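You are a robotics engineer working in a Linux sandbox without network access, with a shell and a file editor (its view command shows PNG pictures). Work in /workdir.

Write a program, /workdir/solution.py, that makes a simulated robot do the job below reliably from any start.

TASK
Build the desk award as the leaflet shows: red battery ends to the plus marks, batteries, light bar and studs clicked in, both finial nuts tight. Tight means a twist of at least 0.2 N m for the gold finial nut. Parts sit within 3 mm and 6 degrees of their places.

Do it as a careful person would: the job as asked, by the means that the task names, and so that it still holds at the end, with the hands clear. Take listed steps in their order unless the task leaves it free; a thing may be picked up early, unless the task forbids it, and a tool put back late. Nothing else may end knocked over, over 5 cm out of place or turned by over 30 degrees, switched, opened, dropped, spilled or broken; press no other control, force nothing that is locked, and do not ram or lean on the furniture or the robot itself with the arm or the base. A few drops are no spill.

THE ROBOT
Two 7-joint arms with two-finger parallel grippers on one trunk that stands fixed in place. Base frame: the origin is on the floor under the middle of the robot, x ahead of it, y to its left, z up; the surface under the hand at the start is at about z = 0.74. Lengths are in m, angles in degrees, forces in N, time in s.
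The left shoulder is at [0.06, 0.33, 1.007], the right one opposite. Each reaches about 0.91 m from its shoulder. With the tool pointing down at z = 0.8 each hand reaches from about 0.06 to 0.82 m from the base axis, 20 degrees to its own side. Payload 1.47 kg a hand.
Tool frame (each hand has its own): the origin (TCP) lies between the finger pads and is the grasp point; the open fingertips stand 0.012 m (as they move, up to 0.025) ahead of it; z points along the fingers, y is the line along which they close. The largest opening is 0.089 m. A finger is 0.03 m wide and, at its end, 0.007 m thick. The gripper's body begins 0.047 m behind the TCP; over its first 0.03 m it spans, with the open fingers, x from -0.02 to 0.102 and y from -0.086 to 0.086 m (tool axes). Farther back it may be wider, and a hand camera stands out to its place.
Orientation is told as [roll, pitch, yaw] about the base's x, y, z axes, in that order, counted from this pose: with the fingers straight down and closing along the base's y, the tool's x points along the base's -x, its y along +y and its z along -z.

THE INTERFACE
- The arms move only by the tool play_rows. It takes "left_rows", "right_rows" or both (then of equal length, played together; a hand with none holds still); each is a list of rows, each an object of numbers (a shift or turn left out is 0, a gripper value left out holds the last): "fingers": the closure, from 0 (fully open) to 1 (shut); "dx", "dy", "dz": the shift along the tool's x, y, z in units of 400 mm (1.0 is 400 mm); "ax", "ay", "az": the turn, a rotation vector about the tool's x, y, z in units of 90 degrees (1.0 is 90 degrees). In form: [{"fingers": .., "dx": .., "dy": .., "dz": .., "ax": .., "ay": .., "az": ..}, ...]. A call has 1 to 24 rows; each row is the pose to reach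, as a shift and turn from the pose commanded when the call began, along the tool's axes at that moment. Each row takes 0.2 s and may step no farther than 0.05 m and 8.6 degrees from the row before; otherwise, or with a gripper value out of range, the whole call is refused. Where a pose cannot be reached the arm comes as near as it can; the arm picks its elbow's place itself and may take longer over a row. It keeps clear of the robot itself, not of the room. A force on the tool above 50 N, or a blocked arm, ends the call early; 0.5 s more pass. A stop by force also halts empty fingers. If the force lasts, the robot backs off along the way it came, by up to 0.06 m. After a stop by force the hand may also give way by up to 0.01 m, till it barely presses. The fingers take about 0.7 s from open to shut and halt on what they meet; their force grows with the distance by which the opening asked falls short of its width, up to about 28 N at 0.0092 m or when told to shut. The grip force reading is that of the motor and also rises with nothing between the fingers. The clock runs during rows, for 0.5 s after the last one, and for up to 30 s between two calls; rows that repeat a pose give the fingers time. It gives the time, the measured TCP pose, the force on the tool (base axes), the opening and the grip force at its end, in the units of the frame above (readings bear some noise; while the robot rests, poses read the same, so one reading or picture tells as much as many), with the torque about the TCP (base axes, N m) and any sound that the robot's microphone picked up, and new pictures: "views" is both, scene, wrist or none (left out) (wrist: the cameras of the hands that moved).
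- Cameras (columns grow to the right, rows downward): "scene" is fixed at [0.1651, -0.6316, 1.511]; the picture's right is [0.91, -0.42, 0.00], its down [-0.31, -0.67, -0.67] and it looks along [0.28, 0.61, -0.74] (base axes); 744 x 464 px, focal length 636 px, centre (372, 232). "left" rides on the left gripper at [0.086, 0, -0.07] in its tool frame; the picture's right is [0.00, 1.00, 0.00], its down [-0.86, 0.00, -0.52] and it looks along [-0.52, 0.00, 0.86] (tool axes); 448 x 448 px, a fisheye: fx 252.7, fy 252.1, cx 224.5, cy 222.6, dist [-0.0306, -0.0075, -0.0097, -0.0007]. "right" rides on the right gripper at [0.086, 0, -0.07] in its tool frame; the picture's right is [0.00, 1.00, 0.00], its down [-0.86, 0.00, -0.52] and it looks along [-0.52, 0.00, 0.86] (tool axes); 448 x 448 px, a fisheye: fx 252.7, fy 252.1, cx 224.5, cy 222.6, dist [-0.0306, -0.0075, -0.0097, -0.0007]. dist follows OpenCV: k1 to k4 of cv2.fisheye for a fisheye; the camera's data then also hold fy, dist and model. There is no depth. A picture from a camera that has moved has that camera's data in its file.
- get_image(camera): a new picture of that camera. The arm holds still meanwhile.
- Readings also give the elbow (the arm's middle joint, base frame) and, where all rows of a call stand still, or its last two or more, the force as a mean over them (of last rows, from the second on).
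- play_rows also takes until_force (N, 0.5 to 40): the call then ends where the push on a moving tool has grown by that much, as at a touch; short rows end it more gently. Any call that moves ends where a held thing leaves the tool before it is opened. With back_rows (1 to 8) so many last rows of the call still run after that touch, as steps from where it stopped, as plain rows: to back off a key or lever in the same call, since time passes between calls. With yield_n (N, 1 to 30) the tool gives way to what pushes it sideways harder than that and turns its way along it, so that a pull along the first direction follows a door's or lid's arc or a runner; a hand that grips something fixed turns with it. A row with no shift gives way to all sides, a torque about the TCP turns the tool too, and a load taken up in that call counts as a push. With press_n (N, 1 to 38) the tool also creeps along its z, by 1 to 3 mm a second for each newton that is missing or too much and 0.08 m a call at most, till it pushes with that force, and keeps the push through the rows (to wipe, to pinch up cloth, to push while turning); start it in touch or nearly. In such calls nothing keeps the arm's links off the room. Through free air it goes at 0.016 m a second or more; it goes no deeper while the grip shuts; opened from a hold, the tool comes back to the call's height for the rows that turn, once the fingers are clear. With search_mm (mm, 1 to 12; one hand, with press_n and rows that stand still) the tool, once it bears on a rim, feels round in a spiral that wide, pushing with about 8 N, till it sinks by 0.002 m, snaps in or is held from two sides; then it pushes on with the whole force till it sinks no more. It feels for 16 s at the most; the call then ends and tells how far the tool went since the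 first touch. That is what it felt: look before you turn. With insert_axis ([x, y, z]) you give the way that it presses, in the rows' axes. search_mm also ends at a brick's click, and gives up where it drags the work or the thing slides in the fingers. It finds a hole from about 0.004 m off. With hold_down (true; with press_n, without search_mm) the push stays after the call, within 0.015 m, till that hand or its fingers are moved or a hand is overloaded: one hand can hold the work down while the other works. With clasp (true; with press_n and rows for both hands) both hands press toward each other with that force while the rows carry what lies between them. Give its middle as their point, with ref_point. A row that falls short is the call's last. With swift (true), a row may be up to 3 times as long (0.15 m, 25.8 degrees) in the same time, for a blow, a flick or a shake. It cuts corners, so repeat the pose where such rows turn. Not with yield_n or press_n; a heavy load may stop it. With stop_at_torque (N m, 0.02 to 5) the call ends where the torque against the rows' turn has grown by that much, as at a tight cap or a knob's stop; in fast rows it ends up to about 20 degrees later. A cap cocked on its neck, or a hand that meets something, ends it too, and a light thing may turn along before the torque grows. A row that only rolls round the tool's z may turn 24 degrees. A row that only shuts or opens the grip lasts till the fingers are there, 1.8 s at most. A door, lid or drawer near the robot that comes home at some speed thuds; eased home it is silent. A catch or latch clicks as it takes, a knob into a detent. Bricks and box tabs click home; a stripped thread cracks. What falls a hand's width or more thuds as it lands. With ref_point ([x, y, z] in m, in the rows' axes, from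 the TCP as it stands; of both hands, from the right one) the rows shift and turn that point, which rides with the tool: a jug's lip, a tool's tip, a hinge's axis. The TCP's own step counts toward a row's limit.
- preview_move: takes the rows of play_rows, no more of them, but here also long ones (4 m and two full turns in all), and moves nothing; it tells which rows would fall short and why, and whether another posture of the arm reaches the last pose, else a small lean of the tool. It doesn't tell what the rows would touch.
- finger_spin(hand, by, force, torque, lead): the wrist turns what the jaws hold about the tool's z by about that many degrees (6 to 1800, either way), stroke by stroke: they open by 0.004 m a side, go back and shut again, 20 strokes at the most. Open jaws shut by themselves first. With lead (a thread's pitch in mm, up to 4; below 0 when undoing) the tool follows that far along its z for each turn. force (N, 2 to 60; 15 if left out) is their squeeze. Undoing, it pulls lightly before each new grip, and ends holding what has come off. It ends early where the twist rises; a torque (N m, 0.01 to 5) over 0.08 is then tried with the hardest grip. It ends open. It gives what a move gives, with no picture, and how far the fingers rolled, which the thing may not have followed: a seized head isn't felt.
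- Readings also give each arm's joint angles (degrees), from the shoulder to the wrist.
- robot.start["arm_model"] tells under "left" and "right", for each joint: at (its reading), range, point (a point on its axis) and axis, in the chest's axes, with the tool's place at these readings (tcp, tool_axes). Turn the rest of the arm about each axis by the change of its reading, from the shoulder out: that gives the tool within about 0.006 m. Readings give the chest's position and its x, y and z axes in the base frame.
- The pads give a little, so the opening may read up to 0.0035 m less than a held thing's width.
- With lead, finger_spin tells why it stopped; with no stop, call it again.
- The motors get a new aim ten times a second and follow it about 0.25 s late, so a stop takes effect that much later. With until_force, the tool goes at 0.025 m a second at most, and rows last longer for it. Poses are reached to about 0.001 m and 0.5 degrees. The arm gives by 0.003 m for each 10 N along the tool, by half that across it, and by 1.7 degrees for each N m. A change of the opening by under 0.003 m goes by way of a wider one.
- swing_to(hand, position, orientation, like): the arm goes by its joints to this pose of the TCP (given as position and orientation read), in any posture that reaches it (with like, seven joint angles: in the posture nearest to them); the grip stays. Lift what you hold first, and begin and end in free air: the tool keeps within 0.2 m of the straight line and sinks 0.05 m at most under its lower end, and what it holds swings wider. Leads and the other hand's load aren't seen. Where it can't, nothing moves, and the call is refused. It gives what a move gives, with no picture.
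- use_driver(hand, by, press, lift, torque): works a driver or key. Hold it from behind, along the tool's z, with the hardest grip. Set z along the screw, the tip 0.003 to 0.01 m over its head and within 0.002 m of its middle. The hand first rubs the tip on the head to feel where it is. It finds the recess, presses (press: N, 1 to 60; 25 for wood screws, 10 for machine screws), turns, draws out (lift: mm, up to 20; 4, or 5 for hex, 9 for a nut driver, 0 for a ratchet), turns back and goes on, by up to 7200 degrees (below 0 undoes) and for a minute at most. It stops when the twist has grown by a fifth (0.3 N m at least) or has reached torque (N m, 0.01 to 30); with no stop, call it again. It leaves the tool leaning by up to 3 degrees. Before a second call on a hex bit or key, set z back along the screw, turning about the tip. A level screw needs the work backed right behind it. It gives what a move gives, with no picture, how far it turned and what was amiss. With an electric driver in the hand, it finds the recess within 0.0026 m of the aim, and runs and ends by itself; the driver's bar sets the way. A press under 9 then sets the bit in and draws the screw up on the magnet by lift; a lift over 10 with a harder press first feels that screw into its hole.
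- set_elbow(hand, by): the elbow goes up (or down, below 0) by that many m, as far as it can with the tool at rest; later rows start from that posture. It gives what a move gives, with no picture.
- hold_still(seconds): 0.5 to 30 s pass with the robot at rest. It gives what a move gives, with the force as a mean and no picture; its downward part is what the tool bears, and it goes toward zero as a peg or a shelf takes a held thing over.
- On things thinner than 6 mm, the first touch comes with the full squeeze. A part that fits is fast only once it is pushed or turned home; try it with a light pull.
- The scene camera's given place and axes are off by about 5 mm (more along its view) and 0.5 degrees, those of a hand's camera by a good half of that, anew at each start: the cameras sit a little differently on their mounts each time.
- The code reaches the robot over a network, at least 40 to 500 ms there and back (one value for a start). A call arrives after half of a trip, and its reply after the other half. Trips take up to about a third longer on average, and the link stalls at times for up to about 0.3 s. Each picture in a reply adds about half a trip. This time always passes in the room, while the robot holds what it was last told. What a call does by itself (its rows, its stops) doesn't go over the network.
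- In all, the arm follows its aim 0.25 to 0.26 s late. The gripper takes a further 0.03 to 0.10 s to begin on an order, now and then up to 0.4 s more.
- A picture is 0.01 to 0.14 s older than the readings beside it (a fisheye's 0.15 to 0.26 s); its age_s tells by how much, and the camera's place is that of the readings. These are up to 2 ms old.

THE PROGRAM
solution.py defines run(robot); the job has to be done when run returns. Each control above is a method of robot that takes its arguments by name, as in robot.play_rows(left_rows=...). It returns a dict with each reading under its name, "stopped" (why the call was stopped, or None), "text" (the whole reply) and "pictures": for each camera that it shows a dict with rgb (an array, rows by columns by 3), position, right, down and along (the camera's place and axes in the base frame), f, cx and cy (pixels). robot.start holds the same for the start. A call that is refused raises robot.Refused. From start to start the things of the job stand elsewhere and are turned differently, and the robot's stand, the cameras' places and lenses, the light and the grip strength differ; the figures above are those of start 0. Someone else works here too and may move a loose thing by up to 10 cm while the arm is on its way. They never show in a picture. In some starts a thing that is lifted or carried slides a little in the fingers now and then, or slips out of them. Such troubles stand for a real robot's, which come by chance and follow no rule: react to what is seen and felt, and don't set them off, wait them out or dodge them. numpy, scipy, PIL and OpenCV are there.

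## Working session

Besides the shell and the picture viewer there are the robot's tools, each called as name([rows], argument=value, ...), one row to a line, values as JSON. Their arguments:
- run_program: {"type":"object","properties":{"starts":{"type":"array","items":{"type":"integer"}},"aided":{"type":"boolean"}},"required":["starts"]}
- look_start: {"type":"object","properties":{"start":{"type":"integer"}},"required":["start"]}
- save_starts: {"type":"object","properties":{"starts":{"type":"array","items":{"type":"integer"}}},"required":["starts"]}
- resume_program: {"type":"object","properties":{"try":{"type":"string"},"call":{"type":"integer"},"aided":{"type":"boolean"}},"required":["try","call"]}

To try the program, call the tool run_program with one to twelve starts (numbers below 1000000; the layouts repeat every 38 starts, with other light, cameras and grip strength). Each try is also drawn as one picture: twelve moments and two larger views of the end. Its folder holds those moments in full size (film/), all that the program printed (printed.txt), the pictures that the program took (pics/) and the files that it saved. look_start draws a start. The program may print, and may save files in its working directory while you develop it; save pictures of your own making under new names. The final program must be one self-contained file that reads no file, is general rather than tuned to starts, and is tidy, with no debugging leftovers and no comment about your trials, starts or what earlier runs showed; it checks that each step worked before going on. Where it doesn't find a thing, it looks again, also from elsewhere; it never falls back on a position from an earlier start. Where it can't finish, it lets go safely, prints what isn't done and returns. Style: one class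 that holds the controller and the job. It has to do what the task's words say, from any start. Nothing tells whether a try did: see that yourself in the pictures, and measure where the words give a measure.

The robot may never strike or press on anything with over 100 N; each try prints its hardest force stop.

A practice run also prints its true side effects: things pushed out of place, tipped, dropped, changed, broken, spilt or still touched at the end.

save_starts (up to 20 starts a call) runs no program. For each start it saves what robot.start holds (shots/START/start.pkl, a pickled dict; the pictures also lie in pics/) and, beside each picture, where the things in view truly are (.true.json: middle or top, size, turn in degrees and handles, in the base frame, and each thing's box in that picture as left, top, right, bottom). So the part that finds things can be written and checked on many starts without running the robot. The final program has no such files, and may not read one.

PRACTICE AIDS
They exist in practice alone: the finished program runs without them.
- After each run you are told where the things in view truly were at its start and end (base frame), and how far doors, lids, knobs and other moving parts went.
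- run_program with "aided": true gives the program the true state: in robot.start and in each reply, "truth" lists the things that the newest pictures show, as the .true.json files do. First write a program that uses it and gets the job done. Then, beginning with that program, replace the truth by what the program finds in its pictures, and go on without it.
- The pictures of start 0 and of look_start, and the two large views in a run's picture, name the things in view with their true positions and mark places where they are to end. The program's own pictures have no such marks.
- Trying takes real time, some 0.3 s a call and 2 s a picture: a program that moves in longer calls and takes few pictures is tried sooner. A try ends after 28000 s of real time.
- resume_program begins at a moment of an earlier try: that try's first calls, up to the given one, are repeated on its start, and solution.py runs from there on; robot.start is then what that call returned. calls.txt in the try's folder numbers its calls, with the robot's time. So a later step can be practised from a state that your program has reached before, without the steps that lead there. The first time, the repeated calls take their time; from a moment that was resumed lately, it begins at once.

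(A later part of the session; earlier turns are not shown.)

```bash
cd /workdir && cat src/g_hold.py
```

```text
    # ------------------------------------------------------------ taking and setting down

    def study(self, step):
        """A plan for the step whose part has just been measured from close by."""
        for _ in range(4):
            self.seek(step[0])
            parts = [part for part in self.loose if part.name == step[0]]
            if not parts:
                raise RuntimeError('no %s is to be seen' % step[0])
            parts = [part for part in parts if self.sits(step, part, 12, 8)] or parts
            plan = self.intent = self.plan(step, parts)
            if not plan:
                for part in parts:
                    self.review(self.views_over(part.pose[:3, 3]), part)
                continue
            self.use(plan.hand)
            views = self.close_views(plan.hand, plan.poses[0] @ plan.grip, plan.openings[0])
            self.review(views, plan.part)
            shift, turn = self.misfit(plan.part, plan.poses[0])
            as_thought = self.is_among(plan.part, self.loose) and length(shift) < 10 and turn < 25
            if as_thought and self.shows(views[-1], plan.part) and not (self.spots and self.missing()):
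                relief = self.relief(plan.part)
                stops = [self.source(plan.part, relief), SimpleNamespace(**{**vars(plan.stops[1]), 'relief': relief})]
                plan = self.choose(plan.hand, plan.part, stops, plan.cost + 5)
                if plan:
                    plan.views, self.intent = views, plan
                    return plan
        raise RuntimeError('no way is seen to take the %s' % step[0])

    def pick(self, plan):
        hand, part, tool = plan.hand, plan.part, plan.poses[0] @ plan.grip
        self.travel(hand, tool @ frame(-25 * Z), plan.openings[0])
        view = self.reach_round(plan)
        part.pose = self.twin_nearest(part, part.pose, plan.poses[0])
        if not self.shows(view, part):
            raise RuntimeError('the %s is not between the fingers' % part.name)
        self.fit_edges(part, plan.views + [view], FIRM, (3, 2, 1.5))
        self.grasp(plan)
        self.forget(part)

    def reach_round(self, plan):
        """Slides the open fingers gently round the part and returns a picture from there."""
        hand, tool = plan.hand, plan.poses[0] @ plan.grip
        reply = self.play(hand, [tool @ frame(-8 * Z), tool @ frame(-4 * Z), tool], stride=5, until_force=5)
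        if reply['stopped'] and carry(inverse(self.tool(hand)), tool[:3, 3])[2] > 3.5:
            raise RuntimeError('the fingers meet something on their way to the %s' % plan.part.name)
        if not reply['stopped']:
            self.settle(hand, tool, 0.6)
        return self.look(hand)

    def grasp(self, plan):
        hand, part = plan.hand, plan.part
        self.play(hand, [self.tool(hand)] * 4, opening=0)
        if not -4 < self.opening(hand) - plan.width < 2.5:
            raise RuntimeError('the fingers have not closed on the %s' % part.name)
        planned, seen = inverse(plan.grip), inverse(self.tool(hand)) @ part.pose
        part.grip = self.slid(planned, *(seen - planned)[[0, 2], 3], turn_of(seen @ plan.grip)[1])
        part.width, self.held[hand] = plan.width, part

    def hand_over(self, offer):
        """Passes the held part to the other hand and returns that hand's plan."""
        giver, part, taking = offer.hand, offer.part, self.plan_taking(offer)
        if not taking:
            raise RuntimeError('the %s cannot be passed on' % part.name)
        self.hover(giver, offer.poses[1], 0)
        self.settle(giver, offer.poses[1] @ inverse(part.grip), 0.6)
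        tool = taking.poses[0] @ taking.grip
        try:
            self.travel(taking.hand, tool @ frame(-70 * Z), taking.openings[0])
            self.go(taking.hand, [tool @ frame(-25 * Z)] * 2, stride=15)
            part.pose = self.tool(giver) @ part.grip
            self.fit_edges(part, [self.reach_round(taking)], FIRM, (3, 2, 1.5))
            self.grasp(taking)
        except RuntimeError:
            self.withdraw(taking.hand, taking.openings[0])
            raise
        self.held[giver], self.intent = None, taking
        taking.poses[0], taking.openings[0] = taking.poses[1], taking.openings[1]
        self.withdraw(giver, offer.openings[1] + 8)
        return taking

    def withdraw(self, hand, opening):
        self.play(hand, [self.tool(hand)] * 4, opening)
        self.back_off(hand, 70)
        self.park(hand)

    @staticmethod
    def slid(grip, x, z, turn):
        """A part's pose in the hand after it has slid along the pads and turned on them."""
        return frame(grip[:3, 3] + (x, 0, z), turn * Y) @ moved(grip, -grip[:3, 3])

    def gauge(self, hand, view):
        """Measures in a picture how the held part now sits between the fingers."""
        load, axes = self.held[hand], view.tool[:3, :3]
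        if self.opening(hand) < load.width - 4.5:
            raise RuntimeError('the %s has slipped out' % load.name)
        load.pose = known = view.tool @ load.grip
        clues = self.clues([view], load.solid, load)

        def merit(poses, points):
            backed, _, filled = backing(load.solid, poses, clues, 2 * points)[:, 0]
            slides = (poses - known)[:, :3, 3] @ axes
            return backed / np.sqrt(filled + 50) * (1 - np.sum((slides / (40, 1, 70)) ** 2, 1))

        def jolt(poses, spread):
            grips, noise = inverse(view.tool) @ poses, self.random.normal(0, spread, (len(poses), 3))
            return view.tool @ np.array([self.slid(grip, *slide) for grip, slide in zip(grips, noise * (1, 1.5, 1.5))])

        likeliest = self.climb(jolt(np.tile(known, (300, 1, 1)), 3), merit, jolt, (1.2, 0.6))[0]
        firm, slipped = (SimpleNamespace(solid=load.solid, pose=pose) for pose in (known, likeliest))
        self.fit_edges(firm, [view], (0.4, 1, 0.4, 0.3, 0.7, 0.5), (3, 2, 1.5), axes)
        self.fit_edges(slipped, [view], (2, 1, 4, 0.3, 4, 0.5), (4, 3, 2, 1.5), axes, prior=known)
        seen = inverse(view.tool) @ (slipped if slipped.fit > firm.fit + 0.1 else firm).pose
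        load.grip = self.slid(load.grip, *(seen - load.grip)[[0, 2], 3], turn_of(seen @ inverse(load.grip))[1])

    def hover(self, hand, pose, height):
        """Brings the held part over a pose and measures its seat in the hand there."""
        self.gauge(hand, self.look(hand, moved(pose, height * Z) @ inverse(self.held[hand].grip)))

    def height_over(self, hand, pose):
        return (self.tool(hand) @ self.held[hand].grip - pose)[2, 3]

    def line_up(self, hand, pose, heights):
        """Brings the held part down over a pose in short steps, each of which makes up for the arm's last error."""
        for height in heights:
            if self.play(hand, [moved(pose, height * Z) @ inverse(self.held[hand].grip)], until_force=4)['stopped']:
                break

    def sink(self, hand, pose, edges=(0,), force=5):
        """Lowers the held part till it touches or is past a pose, slowly near the heights where it may meet an edge."""
        here, poses = self.tool(hand), []
        start = height = self.height_over(hand, pose)
        while height > -4:
            height -= force / 2.5 if min(abs(height - 2 - edge) for edge in edges) < 5 else 5
            poses.append(moved(here, (height - start) * Z))
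        if poses:
            self.play(hand, poses, until_force=force)

    def let_go(self, hand, opening):
        """Takes the push off the hand, opens it and returns the part, posed where it was held."""
        for _ in range(3):
            push = np.array(self.state[hand + '_wrist_force'])
            if length(push) > 3:
                self.play(hand, [moved(self.tool(hand), push * (0.1, 0.1, 0.35))] * 4)
        part, self.held[hand] = self.held[hand], None
        part.pose = self.tool(hand) @ part.grip
        self.loose.append(part)
        self.play(hand, [self.tool(hand)] * 4, opening)
        return part

    def back_off(self, hand, distance=45, **options):
        """Draws the empty hand back along its fingers."""
        return self.play(hand, [self.tool(hand) @ frame(-distance * Z)] * 3, stride=12, **options)

    def set_down(self, hand, pose, opening, height=25):
        self.hover(hand, pose, height)
        self.line_up(hand, pose, (12, 7))
        self.sink(hand, pose, force=3)
        part = self.let_go(hand, opening)
        if self.kit[part.name].rights_itself:
            part.pose = self.settled(part, part.pose)
        self.back_off(hand)
```

```bash
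cd /workdir && cat src/c_plan.py
```

```text
    # ------------------------------------------------------------ planning

    def ground(self, points):
        """The height of the table, the mat or the base under the points."""
        x, y = (points[..., k] - self.base.pose[k, 3] for k in (0, 1))
        on_mat = (x > MAT[0][0]) & (x < MAT[0][1]) & (y > MAT[1][0]) & (y < MAT[1][1])
        return np.where((np.abs(x) < 56) & (np.abs(y) < 111), BASE_TOP, np.where(on_mat, MAT_TOP, TABLE_TOP))

    def relief(self, *left_out):
        """Height maps of the bench (1 mm cells, in tenths of a mm), with all things grown by each of the margins."""
        layers = np.empty((len(MARGINS), *MAP_SIZE), np.uint16)
        if self.base.pose is None:
            layers[:, :560], layers[:, 560:] = 9400, 10200
            return layers

        def paint(heights, corners, height):
            cells = (corners[:, :2] - MAP_CORNER)[:, ::-1]
            cv2.fillConvexPoly(heights, cv2.convexHull(np.round(8 * cells).astype(np.int32)), int(10 * height), shift=3)

        def patch(xs, ys):
            return carry(self.base.pose, [(x, y, 0) for x in xs for y in ys])

        floor, heights = np.full(MAP_SIZE, 10 * TABLE_TOP, np.uint16), np.zeros(MAP_SIZE, np.uint16)
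        paint(floor, patch(*MAT), MAT_TOP)
        for x in range(0, LEAFLET.run, 3):
            paint(heights, patch((LEAFLET.foot + x, LEAFLET.foot + LEAFLET.run + 30), LEAFLET.ys),
                  MAT_TOP + (x + 3) * LEAFLET.rise / LEAFLET.run)
        paint(heights, carry(self.base.pose, self.base.solid.blocks[0].corners), BASE_TOP)
        paint(heights, patch(around(-26, 54), (-100, 100)), BASE_TOP - 21)
        blocks = [carry(self.base.pose, block.corners) for block in self.tray.blocks + self.base.solid.blocks[2:]]
        blocks += [carry(thing.pose, block.corners) for thing in self.loose + self.placed if not self.is_among(thing, left_out)
                   for block in thing.solid.blocks]
        for corners in sorted(blocks, key=lambda corners: corners[:, 2].max()):
            paint(heights, corners, corners[:, 2].max())
        for layer, margin in zip(layers, MARGINS):
            things, level = (cv2.dilate(each, np.ones((2 * margin - 1,) * 2, np.uint8)) for each in (heights, floor))
            layer[:] = cv2.max(cv2.add(things, 10 * int(margin) - 5), cv2.add(level, 8 if margin < 10 else 140))
        return layers

    @staticmethod
    def list_grips(kind):
        """Every tool pose, in the part's frame, with which the part can be held."""
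        grips = []
        for way in kind.pinches:
            down = np.cross(way.axis, X) if way.axis[2] else -Z
            for angle in list(range(-180, 180, 15)) + [-8, 8]:
                approach = carry(frame(turn=angle * way.axis), down)
                askew = abs((angle + 45) % 90 - 45)
                for closing in (way.axis, -way.axis):
                    turned = np.eye(4)
                    turned[:3, :3] = np.stack([np.cross(closing, approach), closing, approach], 1)
                    grips += [
                        (moved(turned, spot + turned[:3, :3] @ (aside, 0, bite - tip_reach(way.width))), way.width,
                         way.fitting and abs(angle) <= kind.tilts and not (aside and kind.centred),
                         0.3 * i + 0.9 * k + abs(aside) / (10 if askew > 10 else 5) + askew / 45 + 3 * (askew > 10 and bite < 1.2))
                        for i, spot in enumerate(way.spots) for k, bite in enumerate(way.bites)
                        for aside in (0, -7, 7, -11, 11)]
        poses, widths, fitting, costs = map(np.array, zip(*grips))
        return SimpleNamespace(poses=poses, widths=widths, fitting=fitting, costs=costs)

    def strain(self, hand, tools):
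        """How awkward these tool poses are for an arm; infinite where it cannot take them."""
        along = tools[..., :3, 2]
        flange = tools[..., :3, 3] - 247 * along - SHOULDER[hand]
        forearm = flange - 200 * Z
        ahead = unit(forearm - np.sum(forearm * along, -1, keepdims=True) * along)
        reach = length(flange - 76 * ahead)
        twist = np.degrees(np.arccos(np.clip(np.sum(ahead * tools[..., :3, 0], -1), -1, 1)))
        bend = np.sum(unit(forearm) * along, -1)
        across = length(flange[..., :2] + (0, 2 * SHOULDER[hand][1]))
        column = length((carry(tools, [(0, -60, -50), (0, 60, -50), (0, 0, -227)]) - SHOULDER[hand])[..., :2]).min(-1)
        cost = ((np.maximum(twist - 90, 0) / 30) ** 2 + twist / 400 + np.maximum(reach - 610, 0) / 15
                + np.maximum(165 - reach, 0) / 12 + np.maximum(bend - 0.85, 0) * 30 + np.maximum(290 - across, 0) / 20
                + np.maximum(-SIDE[hand] * tools[..., 1, 3] - 50, 0) / 100 + np.maximum(135 - column, 0) / 10)
        impossible = (reach > 641) | (reach < 125) | (twist > 138) | (flange[..., 0] < 40) | (across < 220) | (column < 100)
        return np.where(impossible, np.inf, cost + self.misgivings(hand, tools))

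    def misgivings(self, hand, tools):
        """The cost of tool poses like those with which the present step has already gone wrong."""
        count = 0
        for failed in self.failed[hand]:
            near = length(tools[..., :3, 3] - failed[:3, 3]) < 60
            count += near * (0.5 + (np.sum(tools[..., :3, :3] * failed[:3, :3], (-1, -2)) > 2.8))
        return np.minimum(count ** 2 / 3, 8)

    def crowding(self, stop, tool, width):
        """The cost of the nearest obstacle as the hand comes and goes at a stop, and the opening to use there."""
        rods, best = carry(self.base.pose, RODS), (np.inf, None)
        backs = (0, 20, 45) if stop.kind != 'fit' and slant(-tool[:3, 2]) > 5 else (0,)
        for penalty, spare in ((0, 18), (0.7, 12), (2, 7)) if stop.kind == 'take' else ((0, 9), (0.7, 5)):
            opening, clear = min(round(width + spare), round(WIDEST)), np.ones(3, bool)
            for pose in (tool @ frame(-back * Z) for back in backs if clear[0]):
                clear &= leeway(stop.relief[:3], carry(pose, hand_points(opening, round(width)))) > 0
                clear &= gap(hand_boxes(opening, width), pose, rods) > ROD_RADIUS + 1 + MARGINS[:3]
            best = min(best, (penalty + (np.inf, 3, 0.8, 0)[clear.sum()], opening), key=lambda option: option[0])
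            if best[0] <= penalty + 0.7:
                break
        return best

    @staticmethod
    def stop(poses, relief, kind, costs=0, allowed=True, above=45):
        """A place to 'take' a part, 'rest' it, 'offer' it to the other hand or 'fit' it: its poses there and what stands near."""
        return SimpleNamespace(poses=np.array(poses), relief=relief, kind=kind, costs=costs, allowed=allowed, above=above)

    def rough_costs(self, hand, stop, grips, widths):
        """The least that each grip can cost with each pose of a stop."""
        tilt = slant(-np.einsum('sij,gj->gsi', stop.poses[:, :3, :3], grips[:, :3, 2]))
        cost = np.full(tilt.shape, np.inf)
        for width in np.unique(widths):
            pairs = np.argwhere((tilt < 66) & (widths == width)[:, None])
            for first in range(0, len(pairs), 2000):
                g, s = pairs[first:first + 2000].T
                tools = stop.poses[s] @ grips[g]
                strain = np.maximum(self.strain(hand, tools), self.strain(hand, moved(tools, stop.above * Z)))
                near = np.flatnonzero(np.isfinite(strain))
                points = carry(tools[near], hand_points(round(width + 5), round(width), True))
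                near = near[leeway(stop.relief[:1], points)[0] > 0]
                cost[g[near], s[near]] = strain[near] + (tilt[g[near], s[near]] / (18 if stop.kind == 'fit' else 28)) ** 2
        return cost + stop.costs

    def choose(self, hand, part, stops, limit=30):
        """The cheapest grip that works at all the stops, with the part's pose and the opening at each, or None."""
        grips = self.grips[part.name]
        usable, costs = np.flatnonzero((grips.fitting | (stops[-1].kind != 'fit')) & stops[-1].allowed), []
        for stop in stops:
            cost = self.rough_costs(hand, stop, grips.poses[usable], grips.widths[usable])
            kept = np.isfinite(cost).any(1)
            usable, costs = usable[kept], [each[kept] for each in costs + [cost]]
        own = grips.costs[usable]
        hopes, best, patience = own + sum(cost.min(1) for cost in costs), None, 300
        for g in np.argsort(hopes):
            if hopes[g] > limit or patience <= 0:
                break
            patience -= 12 if best else 1
            plan = SimpleNamespace(hand=hand, part=part, stops=stops, grip=grips.poses[usable[g]], cost=own[g],
                                   width=grips.widths[usable[g]], poses=[], openings=[], which=[])
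            if gap(hand_boxes(plan.width + 2), plan.grip, part.solid.cloud) < 0.3:
                continue
            for stop, cost in zip(stops, costs):
                least, opening, which = np.inf, None, 0
                for s in np.argsort(cost[g])[:12]:
                    if cost[g, s] < least - 0.3 and plan.cost < limit:
                        extra, width = self.crowding(stop, stop.poses[s] @ plan.grip, plan.width)
                        if cost[g, s] + extra < least:
                            least, opening, which = cost[g, s] + extra, width, s
                plan.cost += least
                plan.poses.append(stop.poses[which])
                plan.openings.append(opening)
                plan.which.append(which)
            if plan.cost < limit:
                best, limit = plan, plan.cost - 0.2
        return best

    def source(self, part, relief, pose=None):
        """The stop where a part lies; where room is short, a long part may be gripped a little askew."""
        pose, alike = part.pose if pose is None else pose, self.kit[part.name].alike
        rolls = (0, -8, 8, -16, 16) if len(alike) < 3 else (0,)
        poses = [pose @ twin @ frame(turn=roll * X) for twin in alike for roll in rolls]
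        return self.stop(poses, relief, 'take', np.tile(np.abs(rolls) / 2, len(alike)))

    def twin_nearest(self, part, pose, target):
        """Of the poses in which a part looks as it does in this one, the nearest to the target."""
        return min((pose @ twin for twin in self.kit[part.name].alike), key=lambda twin: length(turn_of(inverse(twin) @ target)))

    def seat(self, step, relief):
        """The stop at a part's place in the award."""
        kind = self.kit[step[0]]
        poses = [self.goal(step) @ twin @ frame(turn=roll * X) for twin in kind.alike for roll in kind.rolls]
        return self.stop(poses, relief, 'fit', above=self.entry(step) + 14)

    def goal(self, step):
        return self.base.pose @ frame(step[1], step[2] * Z)

    def entry(self, step):
        """How far above its place a part first meets what guides it there."""
        bottom = step[1][2] + self.kit[step[0]].solid.bounds[0, 2]
        mouth = {'battery': -3, 'cover': 0, 'stud': 18, 'light bar': 0, 'pillar': 137, 'beam': 137, 'crest': 129, 'nut': 137}
        return mouth.get(step[0], 115) - bottom

    def resting_poses(self, part, turned, relief):
        """Poses in which the part, turned so, can be set down on free and level spots between the arms."""
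        room = 2 * cv2.distanceTransform((relief[0, ::2, ::2] < 10 * MAT_TOP + 15).astype(np.uint8), cv2.DIST_L2, 5)
        spots = np.array([(x, y, 0.0) for x in range(250, 600, 14) for y in range(-420, 421, 14)])
        poses = []
        for yaw in range(0, 360, 30):
            turn = frame(turn=yaw * Z) @ turned
            corners = carry(turn, part.solid.corners)
            places = spots[:, None] + carry(turn, part.solid.skin[::len(part.solid.skin) // 40])
            cells = ((places[..., :2] - MAP_CORNER) / 2).astype(int)
            space = room[cells[..., 0], cells[..., 1]].min(1)
            rim = spots[:, None] + [corners.min(0) - 10, corners.max(0) + 10]
            heights = self.ground(rim)
            inward = rim[:, 0, 0] - self.base.pose[0, 3] - MAT[0][0]
            good = (heights[:, 0] == heights[:, 1]) & (space > 14) & (inward > 0)
            merit = np.minimum(space, 50) + np.minimum(inward, 60) / 4 - np.abs(spots[:, 1]) / 12 - np.abs(spots[:, 0] - 350) / 15
            for _ in range(4):
                if good.any():
                    best = np.flatnonzero(good)[merit[good].argmax()]
                    poses.append(moved(turn, spots[best] + (heights[best, 0] - corners[:, 2].min()) * Z))
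                    good &= length(spots - spots[best]) > 90
        return np.array(poses).reshape(-1, 4, 4)

    def rest(self, part, relief, turns, costs):
        """The stop for setting a part down turned in one of these ways, each at its cost."""
        poses = [self.resting_poses(part, turn, relief) for turn in turns]
        return self.stop(np.vstack(poses), relief, 'rest', np.repeat(costs, list(map(len, poses))).astype(float))

    def plan_relay(self, step, part):
        """Plans that set the part down, to stand upright where one of the arms can then take it to its place."""
        relief, kind = self.relief(part), self.kit[part.name]
        source, seat, plans = self.source(part, relief), self.seat(step, relief), []
        tilts = np.unique(np.array([0, 0.5, 1]) * kind.rights_itself * (slant(part.pose[:3, 2]) > 45))
        across = unit(sum(way.axis for way in kind.pinches))
        rest = self.rest(part, relief, [frame(turn=tilt * across) for tilt in tilts], tilts / 10)
        for second in HANDS:
            if not self.choose(second, part, [seat]):
                continue
            handy = [tool_pose(spot + 80 * Z, bearing(spot - SHOULDER[second])) for spot in rest.poses[:, :3, 3]]
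            for first in HANDS:
                stop = self.stop(rest.poses, relief, 'rest', rest.costs + self.strain(second, np.array(handy).reshape(-1, 4, 4)))
                for _ in range(4):
                    plan = self.choose(first, part, [source, stop])
                    onward = plan and self.choose(second, part, [self.source(part, relief, self.settled(part, plan.poses[1])), seat])
                    if onward:
                        plan.cost += onward.cost + 3
                        plans.append(plan)
                    if not plan or onward and onward.cost < 6:
                        break
                    stop = self.stop(stop.poses, relief, 'rest', np.where(np.arange(len(handy)) == plan.which[1], np.inf, stop.costs))
        return plans

    def settled(self, part, pose):
        """The pose after the part has dropped level on to the side that is nearly down."""
        axis = np.abs(pose[2, :3]).argmax()
        level = pose @ frame(turn=turn_between(np.eye(3)[axis] * np.sign(pose[2, axis]), pose[2, :3]))
        level[2, 3] = self.resting_height(part.solid, level)
        return level

    def plan_shift(self, part):
        """Plans that put a part down in the open, as near to upright as it can be turned and will then stay."""
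        relief, turns, costs = self.relief(part), [frame(), moved(part.pose, -part.pose[:3, 3])], [0, 20]
        for turn in [frame(turn=90 * axis) for axis in (X, -X, Y, -Y, 2 * X)]:
            size = np.ptp(carry(turn, part.solid.corners), axis=0)
            if size[2] < 3.6 * size[:2].min():
                turns.append(turn)
                costs.append(6 - 12 * round(turn[2, 2]))
        rest = self.rest(part, relief, turns, costs)
        rest.poses, rest.costs = np.vstack([rest.poses, moved(rest.poses, 3 * Z)]), np.append(rest.costs, rest.costs + 8)
        return list(filter(None, [self.choose(hand, part, [self.source(part, relief), rest], 45) for hand in HANDS]))

    def plan_clearing(self, part):
        """Plans that move away a loose part which keeps the fingers from this one."""
        for other in sorted(self.loose, key=lambda other: length((other.pose - part.pose)[:3, 3]))[1:4]:
            source = self.source(part, self.relief(part, other))
            near = length(carry(part.pose, part.solid.edge)[:, None] - carry(other.pose, other.solid.edge[::4])).min() < 100
            plans = near and any(self.choose(hand, part, [source]) for hand in HANDS) and self.plan_shift(other)
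            if plans:
                return plans
        return []

    def plan_offer(self, part):
        """Plans that hold a long part out by one end, so that the other hand can take it a quarter turn further round."""
        grips, relief = self.grips[part.name].poses, self.relief(part)
        by_an_end = (np.abs(grips[:, 0, 3]) > 32) & (np.abs(grips[:, 0, 2]) < 0.2) & (grips[:, 2, 2] > -0.5)
        plans = []
        for hand in HANDS:
            poses = [frame(MEETING, SIDE[hand] * roll * X) @ twin for roll in (45, 135) for twin in half_turns(Z)]
            offer = self.stop(poses, relief, 'offer', np.array([3, 3, 9, 9]), by_an_end, 0)
            plans.append(self.choose(hand, part, [self.source(part, relief), offer]))
        return list(filter(None, plans))

    def plan_taking(self, offer):
        """A plan for the other hand to take an offered part by its free end and set it down, or None."""
        grips, relief, pose = self.grips[offer.part.name].poses, self.relief(), offer.poses[1]
        turned = frame(turn=-45 * SIDE[offer.hand] * X) @ moved(pose, -pose[:3, 3])
        apart = (np.abs(grips[:, 0, 3] - offer.grip[0, 3]) > 62) & (grips[:, :3, 2] @ turned[2, :3] < -0.98)
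        rests = self.resting_poses(offer.part, turned, relief)
        return self.choose(OTHER[offer.hand], offer.part, [self.stop([pose], relief, 'take', above=0),
                                                           self.stop(rests, relief, 'rest', allowed=apart)])

    def plan(self, step, parts):
        """How to go on with a step: fit one of the parts at once, or first set it down where that can be done."""
        plans = []
        for part in parts:
            relief = self.relief(part)
            stops = [self.source(part, relief), self.seat(step, relief)]
            plans += filter(None, [self.choose(hand, part, stops) for hand in HANDS])
        for part in parts:
            if min((plan.cost for plan in plans), default=np.inf) > 11:
                plans += self.plan_relay(step, part)
        for part in parts:
            if not plans and abs(part.pose[2, 0]) < 0.5 and part.pose[2, 2] < 0.7:
                plans += self.plan_offer(part)
            plans = plans or self.plan_shift(part) or self.plan_clearing(part)
        return min(plans, key=lambda plan: plan.cost, default=None)
```

```bash
cd /workdir && cat src/a_geom.py
```

```text
"""Builds the desk award with both arms, guided by the two hand cameras.

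Lengths are in mm and angles in degrees; a pose is a 4 x 4 matrix in the robot's base frame.
"""

import functools
import itertools
import math
from types import SimpleNamespace

import cv2
import numpy as np
from scipy.spatial import ConvexHull
from scipy.spatial.transform import Rotation

X, Y, Z = np.eye(3)


# ---------------------------------------------------------------- poses

def frame(position=(0, 0, 0), turn=(0, 0, 0)):
    pose = np.eye(4)
    pose[:3, :3] = cv2.Rodrigues(np.radians(np.array(turn, float)))[0]
    pose[:3, 3] = position
    return pose


def turn_of(pose):
    return Rotation.from_matrix(pose[:3, :3]).as_rotvec(degrees=True)


def inverse(pose):
    back = np.eye(4)
    back[:3, :3] = pose[:3, :3].T
    back[:3, 3] = -pose[:3, 3] @ pose[:3, :3]
    return back


def carry(pose, points):
    """The points, given in the frame of one pose or of a stack of poses, in the outer frame."""
    points = np.asarray(points, float)
    shift = pose[..., None, :3, 3] if points.ndim > 1 else pose[..., :3, 3]
    return points @ np.swapaxes(pose[..., :3, :3], -1, -2) + shift


def moved(pose, shift):
    pose = pose.copy()
    pose[..., :3, 3] += shift
    return pose


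def length(vectors):
    return np.sqrt(np.sum(np.square(vectors), axis=-1))


def unit(vectors):
    return vectors / (length(vectors)[..., None] + 1e-12)


def wrap(angle):
    return (angle + 180) % 360 - 180


def bearing(vector):
    return np.degrees(np.arctan2(vector[..., 1], vector[..., 0]))


def slant(vectors):
    """The angle between unit vectors and straight up."""
    return np.degrees(np.arccos(np.clip(vectors[..., 2], -1, 1)))


def turn_between(start, end):
    """The shortest turn that takes one unit vector to another."""
    return unit(np.cross(start, end) + 1e-9 * X) * np.degrees(np.arccos(np.clip(start @ end, -1, 1)))


def tool_pose(position, heading, lean=(0, 0, 0)):
    """A tool that points down with its camera toward the heading, and is then leaned."""
    return frame(position, lean) @ frame(turn=heading * Z) @ frame(turn=180 * X)


def heading_and_lean(tool):
    lean = turn_between(Z, -tool[:3, 2])
    return float(bearing(frame(turn=-lean)[:3, :3] @ tool[:3, 0])), lean


# ---------------------------------------------------------------- shapes

GREEN, RED, BLUE, GOLD, MAPLE, WALNUT, WHITE, DARK, STEEL = range(9)


def convex(corners, colour=-1):
    corners = np.array(corners, float)
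    hull = ConvexHull(corners)
    normals = hull.equations[:, :3]
    edges = [(*corners[np.delete(hull.simplices[i], k)], normals[i], normals[j])
             for i, beside in enumerate(hull.neighbors) for k, j in enumerate(beside)
             if j > i and normals[i] @ normals[j] < 0.9999]
    rim = np.vstack([corners] + [np.linspace(a, b, int(length(b - a) / 20) + 2)[1:-1] for a, b, *_ in edges])
    return SimpleNamespace(colour=colour, planes=np.unique(hull.equations.round(5), axis=0), edges=edges,
                           corners=corners, rim=rim, triangles=corners[hull.simplices], normals=normals)


def prism(outline, span, colour=-1, axis=2):
    return convex([np.insert(np.array(point, float), axis, end) for point in outline for end in span], colour)


def box(xs, ys, zs, colour=-1):
    return prism([(x, y) for x in xs for y in ys], zs, colour)


def slab(xs, ys, zs, colour):
    """A box with all its edges bevelled by 1 mm."""
    return convex([corner + (1 - face) * (-1) ** np.array(ends) for face in (X, Y, Z) for ends in np.ndindex(2, 2, 2)
                   for corner in [np.array([span[end] for span, end in zip((xs, ys, zs), ends)])]], colour)


def circle(radius, centre=(0, 0), sides=24):
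    angles = np.radians(np.arange(sides) * 360 / sides)
    return np.stack([np.cos(angles), np.sin(angles)], 1) * radius + centre


def star(outer, inner, centre, span, colour, axis):
    tips, notches = circle(outer, sides=10)[:, ::-1], circle(inner, sides=10)[:, ::-1]
    return [prism(np.array([tips[k], notches[k - 1], notches[k + 1], -0.3 * notches[k]]) + centre, span, colour, axis)
            for k in range(0, 10, 2)]


def around(centre, size):
    return centre - size / 2, centre + size / 2


def material(solid, points):
    """The colour of the stuff at each point, or -1 for air."""
    found = np.full(points.shape[:-1], -1)
    for block in solid.blocks + solid.hollows:
        found[(points @ block.planes[:, :3].T + block.planes[:, 3]).max(-1) < 0] = block.colour
    return found


def shape(blocks, hollows=(), step=3.0):
    """A union of convex blocks less convex hollows, with points sampled on its faces and its edges."""
    solid = SimpleNamespace(blocks=list(blocks), hollows=list(hollows))
    faces, edges = [], []
    for block in solid.blocks + solid.hollows:
        sign = 1 if block.colour >= 0 else -1
        for (a, b, c), normal in zip(block.triangles, block.normals):
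            count = math.ceil(length(np.cross(b - a, c - a)) / step ** 2)
            u, v = (np.outer([0.754878, 0.569840], np.arange(count) + len(faces)) + 0.5) % 1
            u, v = np.where(u + v > 1, [1 - u, 1 - v], [u, v])
            faces += [[a + i * (b - a) + j * (c - a), sign * normal] for i, j in zip(u, v)]
        for a, b, one, other in block.edges:
            count = max(3 if length(b - a) > 3.5 else 1, round(length(b - a) / step))
            edges += [[a + (b - a) * (k + 0.5) / count, unit(b - a), sign * one, sign * other] for k in range(count)]
    skin, normals = np.array(faces).transpose(1, 0, 2)
    colours = material(solid, skin - 0.05 * normals)
    bare = (colours >= 0) & (material(solid, skin + 0.05 * normals) < 0)
    solid.skin, solid.normals, solid.colours = skin[bare], normals[bare], colours[bare]
    solid.outer = np.flatnonzero(material(SimpleNamespace(blocks=solid.blocks, hollows=[]), solid.skin + 0.05 * solid.normals) < 0)
    solid.area = len(solid.outer) * step ** 2 / 2

    points, tangents, one, other = np.array(edges).transpose(1, 0, 2)
    ring = circle(1, sides=24)[1::2]
    ring = ring[:, :1] * one[:, None] + ring[:, 1:] * np.cross(tangents, one)[:, None]
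    stuff = material(solid, points[:, None] + 0.3 * ring)
    air = (stuff < 0).sum(1)
    rounded = np.sum(one * other, 1) > 0.8
    two_coloured = stuff.max(1) != np.where(stuff < 0, 99, stuff).min(1)
    real = (air > 0) & (air < 12) & ((air != 6) | two_coloured | rounded)
    real[np.setdiff1d(np.arange(len(points)), np.unique(points.round(1), axis=0, return_index=True)[1])] = False
    solid.edge, solid.tangent, solid.rounded = points[real], tangents[real], rounded[real]
    solid.sides = np.stack([one, other], 1)[real]
    solid.outward = unit(np.sum(ring * (stuff < 0)[..., None], 1))[real]
    solid.cloud = np.vstack([solid.skin[::2], solid.edge])
    corners = np.vstack([block.corners for block in solid.blocks])
    solid.corners = corners[ConvexHull(corners).vertices]
    solid.bounds = np.stack([corners.min(0), corners.max(0)])
    return solid


# ---------------------------------------------------------------- the kit

def half_turns(*axes):
    return [frame()] + [frame(turn=180 * axis) for axis in axes]


def steps_about(axis, count):
    return [frame(turn=axis * 360 * k / count) for k in range(count)]


def shifts(*distances):
    return [frame(sign * distance * X) for distance in distances for sign in (-1, 1)]


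def pinch(axis, width, spots, bites, fitting=True):
    """Grips across an axis of a part: the pads cover one of the spots, their tips a bite past it."""
    return SimpleNamespace(axis=np.array(axis, float), width=width, spots=spots, bites=bites, fitting=fitting)


def marks(normal, spots, aside, contrast, weight):
    """Spots on the face with this normal that are darker, by at least the contrast, than the places aside from them."""
    return SimpleNamespace(normal=normal, points=np.array(spots) + np.outer([0, *aside], X)[:, None], contrast=contrast, weight=weight)


def kit():
    """The parts, each about its middle with x along its length, z up and its front toward -y."""
    along = lambda z, *xs: [(x, 0, z) for x in xs]
    level = lambda angle: (math.cos(math.radians(angle)), math.sin(math.radians(angle)), 0)
    part = lambda solid, alike, pinches, **more: SimpleNamespace(
        **{'solid': solid, 'alike': alike, 'pinches': pinches, 'tilts': 31, 'centred': False, 'rolls': (0,), 'clicks': 0,
           'slack': 1.8, 'spins': 0, 'guises': [frame()], 'tumbles': (), 'flips': [], 'marks': [],
           'rights_itself': 0, 'in_grooves': False, **more})
    return {
        'battery': part(
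            shape([prism(circle(7), (-25, 13), GREEN, 0), prism(circle(7), (13, 24.2), RED, 0)], step=2.5),
            steps_about(X, 60), [pinch(Y, 14, along(0, 0), (4, 2.5)), pinch(Y, 14, along(0, -14, 14), (4, 2), False),
                                 pinch(X, 50, [(0, 0, 0), (0, 2.5, 0)], (4, 1.5), False)],
            tilts=9, centred=True, clicks=12, spins=X),
        'cover': part(
            shape([box((-108, 108), (-28, 28), (-6.5, 5.5), MAPLE)]
                  + [box((-99, 99), around(y, 4), (-11.5, -6), MAPLE) for y in (-21, 21)]
                  + [prism(circle(2, (x, 0), 12), (5, 11.5), STEEL) for x in (-50, 0, 50)], step=6),
            half_turns(Z), [pinch(Y, 56, along(0, 0, -25, 25), (4, 2)), pinch(Y, 56, along(0, -55, 55), (4,), False)],
            guises=half_turns(X) + shifts(3, 6, 10, 15)),
        'stud': part(
            shape([prism(circle(11.8), (-5.5, 5.7), BLUE)] + star(10.3, 5.1, (0, 0), (4, 6.6), GOLD, 2),
                  [prism(circle(2.5, sides=12), (-5.5, 2))], step=2),
            steps_about(Z, 5), [pinch(level(angle), 24, along(0, 0), (3.8, 2, -0.7)) for angle in range(0, 36, 9)],
            clicks=10, spins=Z, rights_itself=35,
            guises=[flip @ turn for flip in half_turns(X) for turn in steps_about(Z, 20)[:4]]),
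        'light bar': part(
            shape([box((-54, 54), (-7.5, 7.5), (-8, 8), WHITE)]
                  + [box(around(x, 4.5), around(0, 4.5), (7, 8), GOLD) for x in range(-42, 43, 14)], step=4),
            half_turns(Z), [pinch(Y, 15, along(4, 18, 15, 21), (2.5, 1.5)), pinch(Y, 15, along(2, 0, -38, 38), (6, 2, -0.5), False),
                            pinch(Z, 16, along(0, -38, 38), (4, 1, -2), False)]
            + [pinch(unit(Z + side * Y), 21, along(0, -20, 20), (2.5, 1.2), False) for side in (-1, 1)],
            tilts=1, centred=True, rolls=(-6, 6), clicks=22, slack=3.5,
            guises=[frame()] + shifts(14) + [frame(-3 * Z, roll * X) for roll in (-30, 30, 45)],
            flips=steps_about(X, 4), marks=[marks(Z, along(8, *range(-42, 43, 14)), (-6, 6), 0.08, 1)]),
        'pillar': part(
            shape([box((-13, 13), (-13, 13), (-60, 60), MAPLE)],
                  [box((7, 13), (-3.6, 3.6), (-60, 60)), prism(circle(3.7, sides=12), (-60, 60))], step=4),
            half_turns(X), [pinch(axis, 26, [(0, 0, 40)], (14, 22, 8)) for axis in (Y, X)]
            + [pinch(axis, 26, [(0, 0, -40), (0, 0, 0)], (8,), False) for axis in (Y, X)],
            guises=steps_about(Z, 12)),
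        'blue panel': part(
            shape([slab((-67.5, 67.5), (-2, 4), (-35, 35), BLUE),
                   prism([(-38, -17), (-38, 21), (-6, 2)], (-3.8, -1), GOLD, 1)]
                  + [box(around(x, 10), (-3.8, -1), (-16.7, 21), GOLD) for x in (10, 29)], step=5),
            [frame()], [pinch(Y, 8, along(25, 0), (12, 6)), pinch(Z, 70, along(0, -45, 45), (3,), False)],
            in_grooves=True, guises=[frame(Y) @ flip @ frame(-Y) for flip in half_turns(X, Y, Z)] + shifts(3, 6, 10)),
        'rail': part(
            shape([box((-60.4, 60.4), (-8, 8), (-6.5, 6.5), WALNUT), slab((-67.5, 67.5), (-3, 3), (-6.5, 6.5), WALNUT)], step=4),
            half_turns(Z), [pinch(Y, 16, along(0, 0, -20, 20), (4, 1)), pinch(Y, 16, along(0, -44, 44), (4,), False),
                            pinch(Z, 13, along(0, -44, 44), (5,), False)],
            in_grooves=True, guises=steps_about(X, 4)[:2] + shifts(3, 7, 11), flips=half_turns(X)),
        'name panel': part(
            shape([slab((-67.5, 67.5), (-3, 3), (-10.5, 10.5), GOLD)], step=4),
            half_turns(Z), [pinch(Y, 6, along(4, 0, -20, 20), (9, 3)), pinch(Y, 6, along(0, -48, 48), (7,), False),
                            pinch(Z, 21, along(0, -48, 48, -36, 36), (2, 0.8), False)],
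            in_grooves=True, flips=half_turns(X),
            guises=[frame(turn=roll * X) for roll in (0, -30, -15, 15, 30)] + shifts(2, 4, 7, 10, 14),
            marks=[marks(y * Y, [(3.5 * y, 3 * y, z) for z in (-2, 0, 2, 4)], [-7 * y], 0.05, 0.35) for y in (-1, 1)]),
        'beam': part(
            shape([box((-98, 98), (-15, 15), (-7, 7), WALNUT)],
                  [box((-10.6, 10.6), (-5.7, 5.7), (-3, 7))] + [prism(circle(3.7, (x, 0), 12), (-7, 7)) for x in (-75, 75)], step=4),
            half_turns(Z), [pinch(Y, 30, along(0, 0, -20, 20), (4.5, 2)), pinch(Y, 30, along(0, -60, 60), (4.5,), False),
                            pinch(Z, 14, along(0, -60, 60), (8,), False)],
            guises=half_turns(X) + shifts(3, 6, 10, 15)),
        'crest': part(
            shape(star(27, 12.5, (0, 4.5), (-5, 5), GOLD, 1)
                  + [box((-9.5, 9.5), (-5, 5), (-31.5, -19), GOLD), box((-5, 5), (-5, 5), (-20, 0), GOLD)], step=2.5),
            half_turns(Z), [pinch(Y, 10, along(8, 0), (8, 2)), pinch(Y, 10, along(11, -15, 15) + along(-24, 0), (6, 2), False),
                            pinch(X, 18, along(-28, 0), (3.5,), False), pinch(Z, 62, along(0, 0), (3.5,), False)]),
        'nut': part(
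            shape([convex([(*point, z) for radius, z in ((13.5, -14), (13.5, 2), (2, 14.2))
                           for point in circle(radius, sides=12)], GOLD)],
                  [prism(circle(3.5, sides=12), (-14, -2))], step=2),
            steps_about(Z, 36), [pinch(Y, 26.5, along(-6, 0), (5, 1.5))], tilts=1, centred=True, slack=7.7, spins=Z,
            rights_itself=30, tumbles=(0, 22, 90, 133)),
    }


def award_base():
    """The base and its two rods, about the middle of its top face."""
    return shape(
        [box((-60, 60), (-115, 115), (-30, 0), WALNUT), box(around(-8.6, 12.6), (-85, 85), (-18, -16.5), WHITE)]
        + [prism(circle(ROD_RADIUS, (31, y), 12), (-6, 137), STEEL) for y in (-75, 75)],
        [box(around(-26, 48), (-100, 100), (-16.5, 0)), box(around(31, 16.5), (-55, 55), (-6, 0))]
        + [box(around(31, 28), around(y, 28), (-5, 0)) for y in (-75, 75)], step=6)


def tray():
    """What is fixed to the mat round the base: pegs, stands and corner stops."""
    blocks = [box(around(x + side, 5), around(y, 8), (-30, -22), MAPLE)
              for x in (-70, -120, -170) for side in (-10, 10) for y in (-176, -214)]
    blocks += [box(around(x + side, 8), around(y, span), (-30, top), MAPLE)
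               for x, y, span, apart, top in ((5, 250, 100, 7.5, -22), (75, 250, 100, 7.5, -18), (25, -330, 30, 9.5, -20))
               for side in (-apart, apart)]
    blocks += [box((x * sx, 70.5 * sx), (y * sy, 125.5 * sy), (-30, -22), MAPLE)
               for sx in (-1, 1) for sy in (-1, 1) for x, y in ((60.5, 90.5), (35.5, 115.5))]
    return shape(blocks, step=5)


def leaflet():
    """The leaflet on its stand, behind the base."""
    return shape([prism([(124, -30), (276, 232), (322, -30)], (-345, 79), WHITE, 1)], step=60)


# The leaflet's steps: the part, its place from the middle of the base's top face, its turn about the upright.
STEPS = (
    [('battery', (-26, y, -9.5), -90) for y in (0, 57, -57)]
    + [('cover', (-26, 0, 6.5), -90)]
    + [('stud', (-26, y, 17.5), -90) for y in (0, 50, -50)]
    + [('light bar', (31, 0, 2), -90), ('pillar', (31, 75, 55), -90), ('pillar', (31, -75, 55), 90),
       ('blue panel', (31, 0, 44.5), -90), ('rail', (31, 0, 86.5), -90), ('name panel', (31, 0, 103.5), -90),
       ('beam', (31, 0, 122), -90), ('crest', (31, 0, 150.5), -90)]
    + [('nut', (31, y, 143), -90) for y in (75, -75)])

TIGHT, THREAD_PITCH = 0.3, 1.0
RODS, ROD_RADIUS = np.array([(31, y, z) for y in (-75, 75) for z in range(137, -30, -3)]), 2.75
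BASE_TOP, MAT_TOP, TABLE_TOP = 779.0, 749.0, 740.0
MAT = ((-210, 320), (-368, 368))
LEAFLET = SimpleNamespace(foot=127, ys=(-343, 77), run=149, rise=257)
MAP_CORNER, MAP_SIZE = np.array([100, -680]), (800, 1340)
MARGINS = np.array([1, 3, 6, 14])

# ---------------------------------------------------------------- the robot

HANDS = ('left', 'right')
SIDE = {'left': 1, 'right': -1}
SHOULDER = {hand: np.array([60.0, 330 * SIDE[hand], 1007]) for hand in HANDS}
REST = {hand: np.array([310.0, 500 * SIDE[hand], 1030]) for hand in HANDS}
OTHER = {'left': 'right', 'right': 'left'}
MEETING = (420, 0, 1000)
WIDEST = 88.8
CAMERA = np.array([86.0, 0, -70])


def tip_reach(opening):
    """How far the fingertips stand ahead of the TCP."""
    return math.sqrt(55 ** 2 - (opening / 2 - 9.0) ** 2) - 30.0


def hand_boxes(opening, shut=None):
    """Boxes (low and high corner, for y >= 0) round a hand whose fingers may close from opening to shut."""
    shut = opening if shut is None else shut
    inner, outer, tip, back = shut / 2, opening / 2, tip_reach(shut), tip_reach(opening)
    swing = math.asin((outer - 9.0) / 55) + math.radians(25)
    return np.array([
        [(-15, inner, back - 9), (15, outer + 7, tip)],
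        [(-15, inner, back - 36), (15, outer + 14, tip - 9)],
        [(-18, inner, back - 52), (18, outer + 24, tip - 32)],
        [(-18, inner, back - 70), (18, outer + 34, tip - 50)],
        [(-20, 20, -100), (20, 44 + 48 * math.sin(swing), -82 + 48 * math.cos(swing))],
        [(-24, -1, -80), (24, 42, -47)],
        [(-37, -1, -150), (37, 54, -70)],
        [(-56, -1, -123), (-30, 30, -82)],
        [(72, -1, -102), (112, 13, -64)],
        [(36, -1, -130), (80, 4, -85)],
        [(-55, -1, -330), (55, 55, -150)]], float)


@functools.lru_cache(64)
def hand_points(opening, shut, coarse=False):
    """Points on the faces of the hand's boxes; coarse: only on the fingertips and the outer corners."""
    points = []
    steps = (5, 99, 99, 99, 99, 99, 99, 99, 99, 99, 999) if coarse else (3, 5, 6, 6, 6, 6, 7, 6, 5, 4, 14)
    for (low, high), step in zip(hand_boxes(opening, shut), steps):
        axes = [np.linspace(a, b, math.ceil((b - a) / step) + 1) for a, b in zip(low, high)]
        grid = np.stack(np.meshgrid(*axes), -1).reshape(-1, 3)
        outer = (grid[:, 2] == high[2]) if coarse else (grid == high).any(1) | (grid == low)[:, :2].any(1)
        points.append(grid[outer & (grid[:, 1] >= -1)])
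    points = np.vstack(points)
    return np.vstack([points, points * (1, -1, 1)])


def gap(boxes, pose, points):
    """How near the points come to the boxes of a hand at this pose."""
    x, y, z = carry(inverse(pose), points).T
    apart = [np.maximum(boxes[:, 0, k, None] - values, values - boxes[:, 1, k, None])
             for k, values in enumerate((x, np.abs(y), z))]
    return float(np.maximum(np.maximum(apart[0], apart[1]), apart[2]).min())


def leeway(relief, points):
    """The least height of the points over each layer of a height map."""
    x = np.clip((points[..., 0] - MAP_CORNER[0] + 0.5).astype(int), 0, MAP_SIZE[0] - 1)
    y = np.clip((points[..., 1] - MAP_CORNER[1] + 0.5).astype(int), 0, MAP_SIZE[1] - 1)
    return (points[..., 2] - 0.1 * relief.reshape(len(relief), -1)[:, x * MAP_SIZE[1] + y]).min(-1)
```

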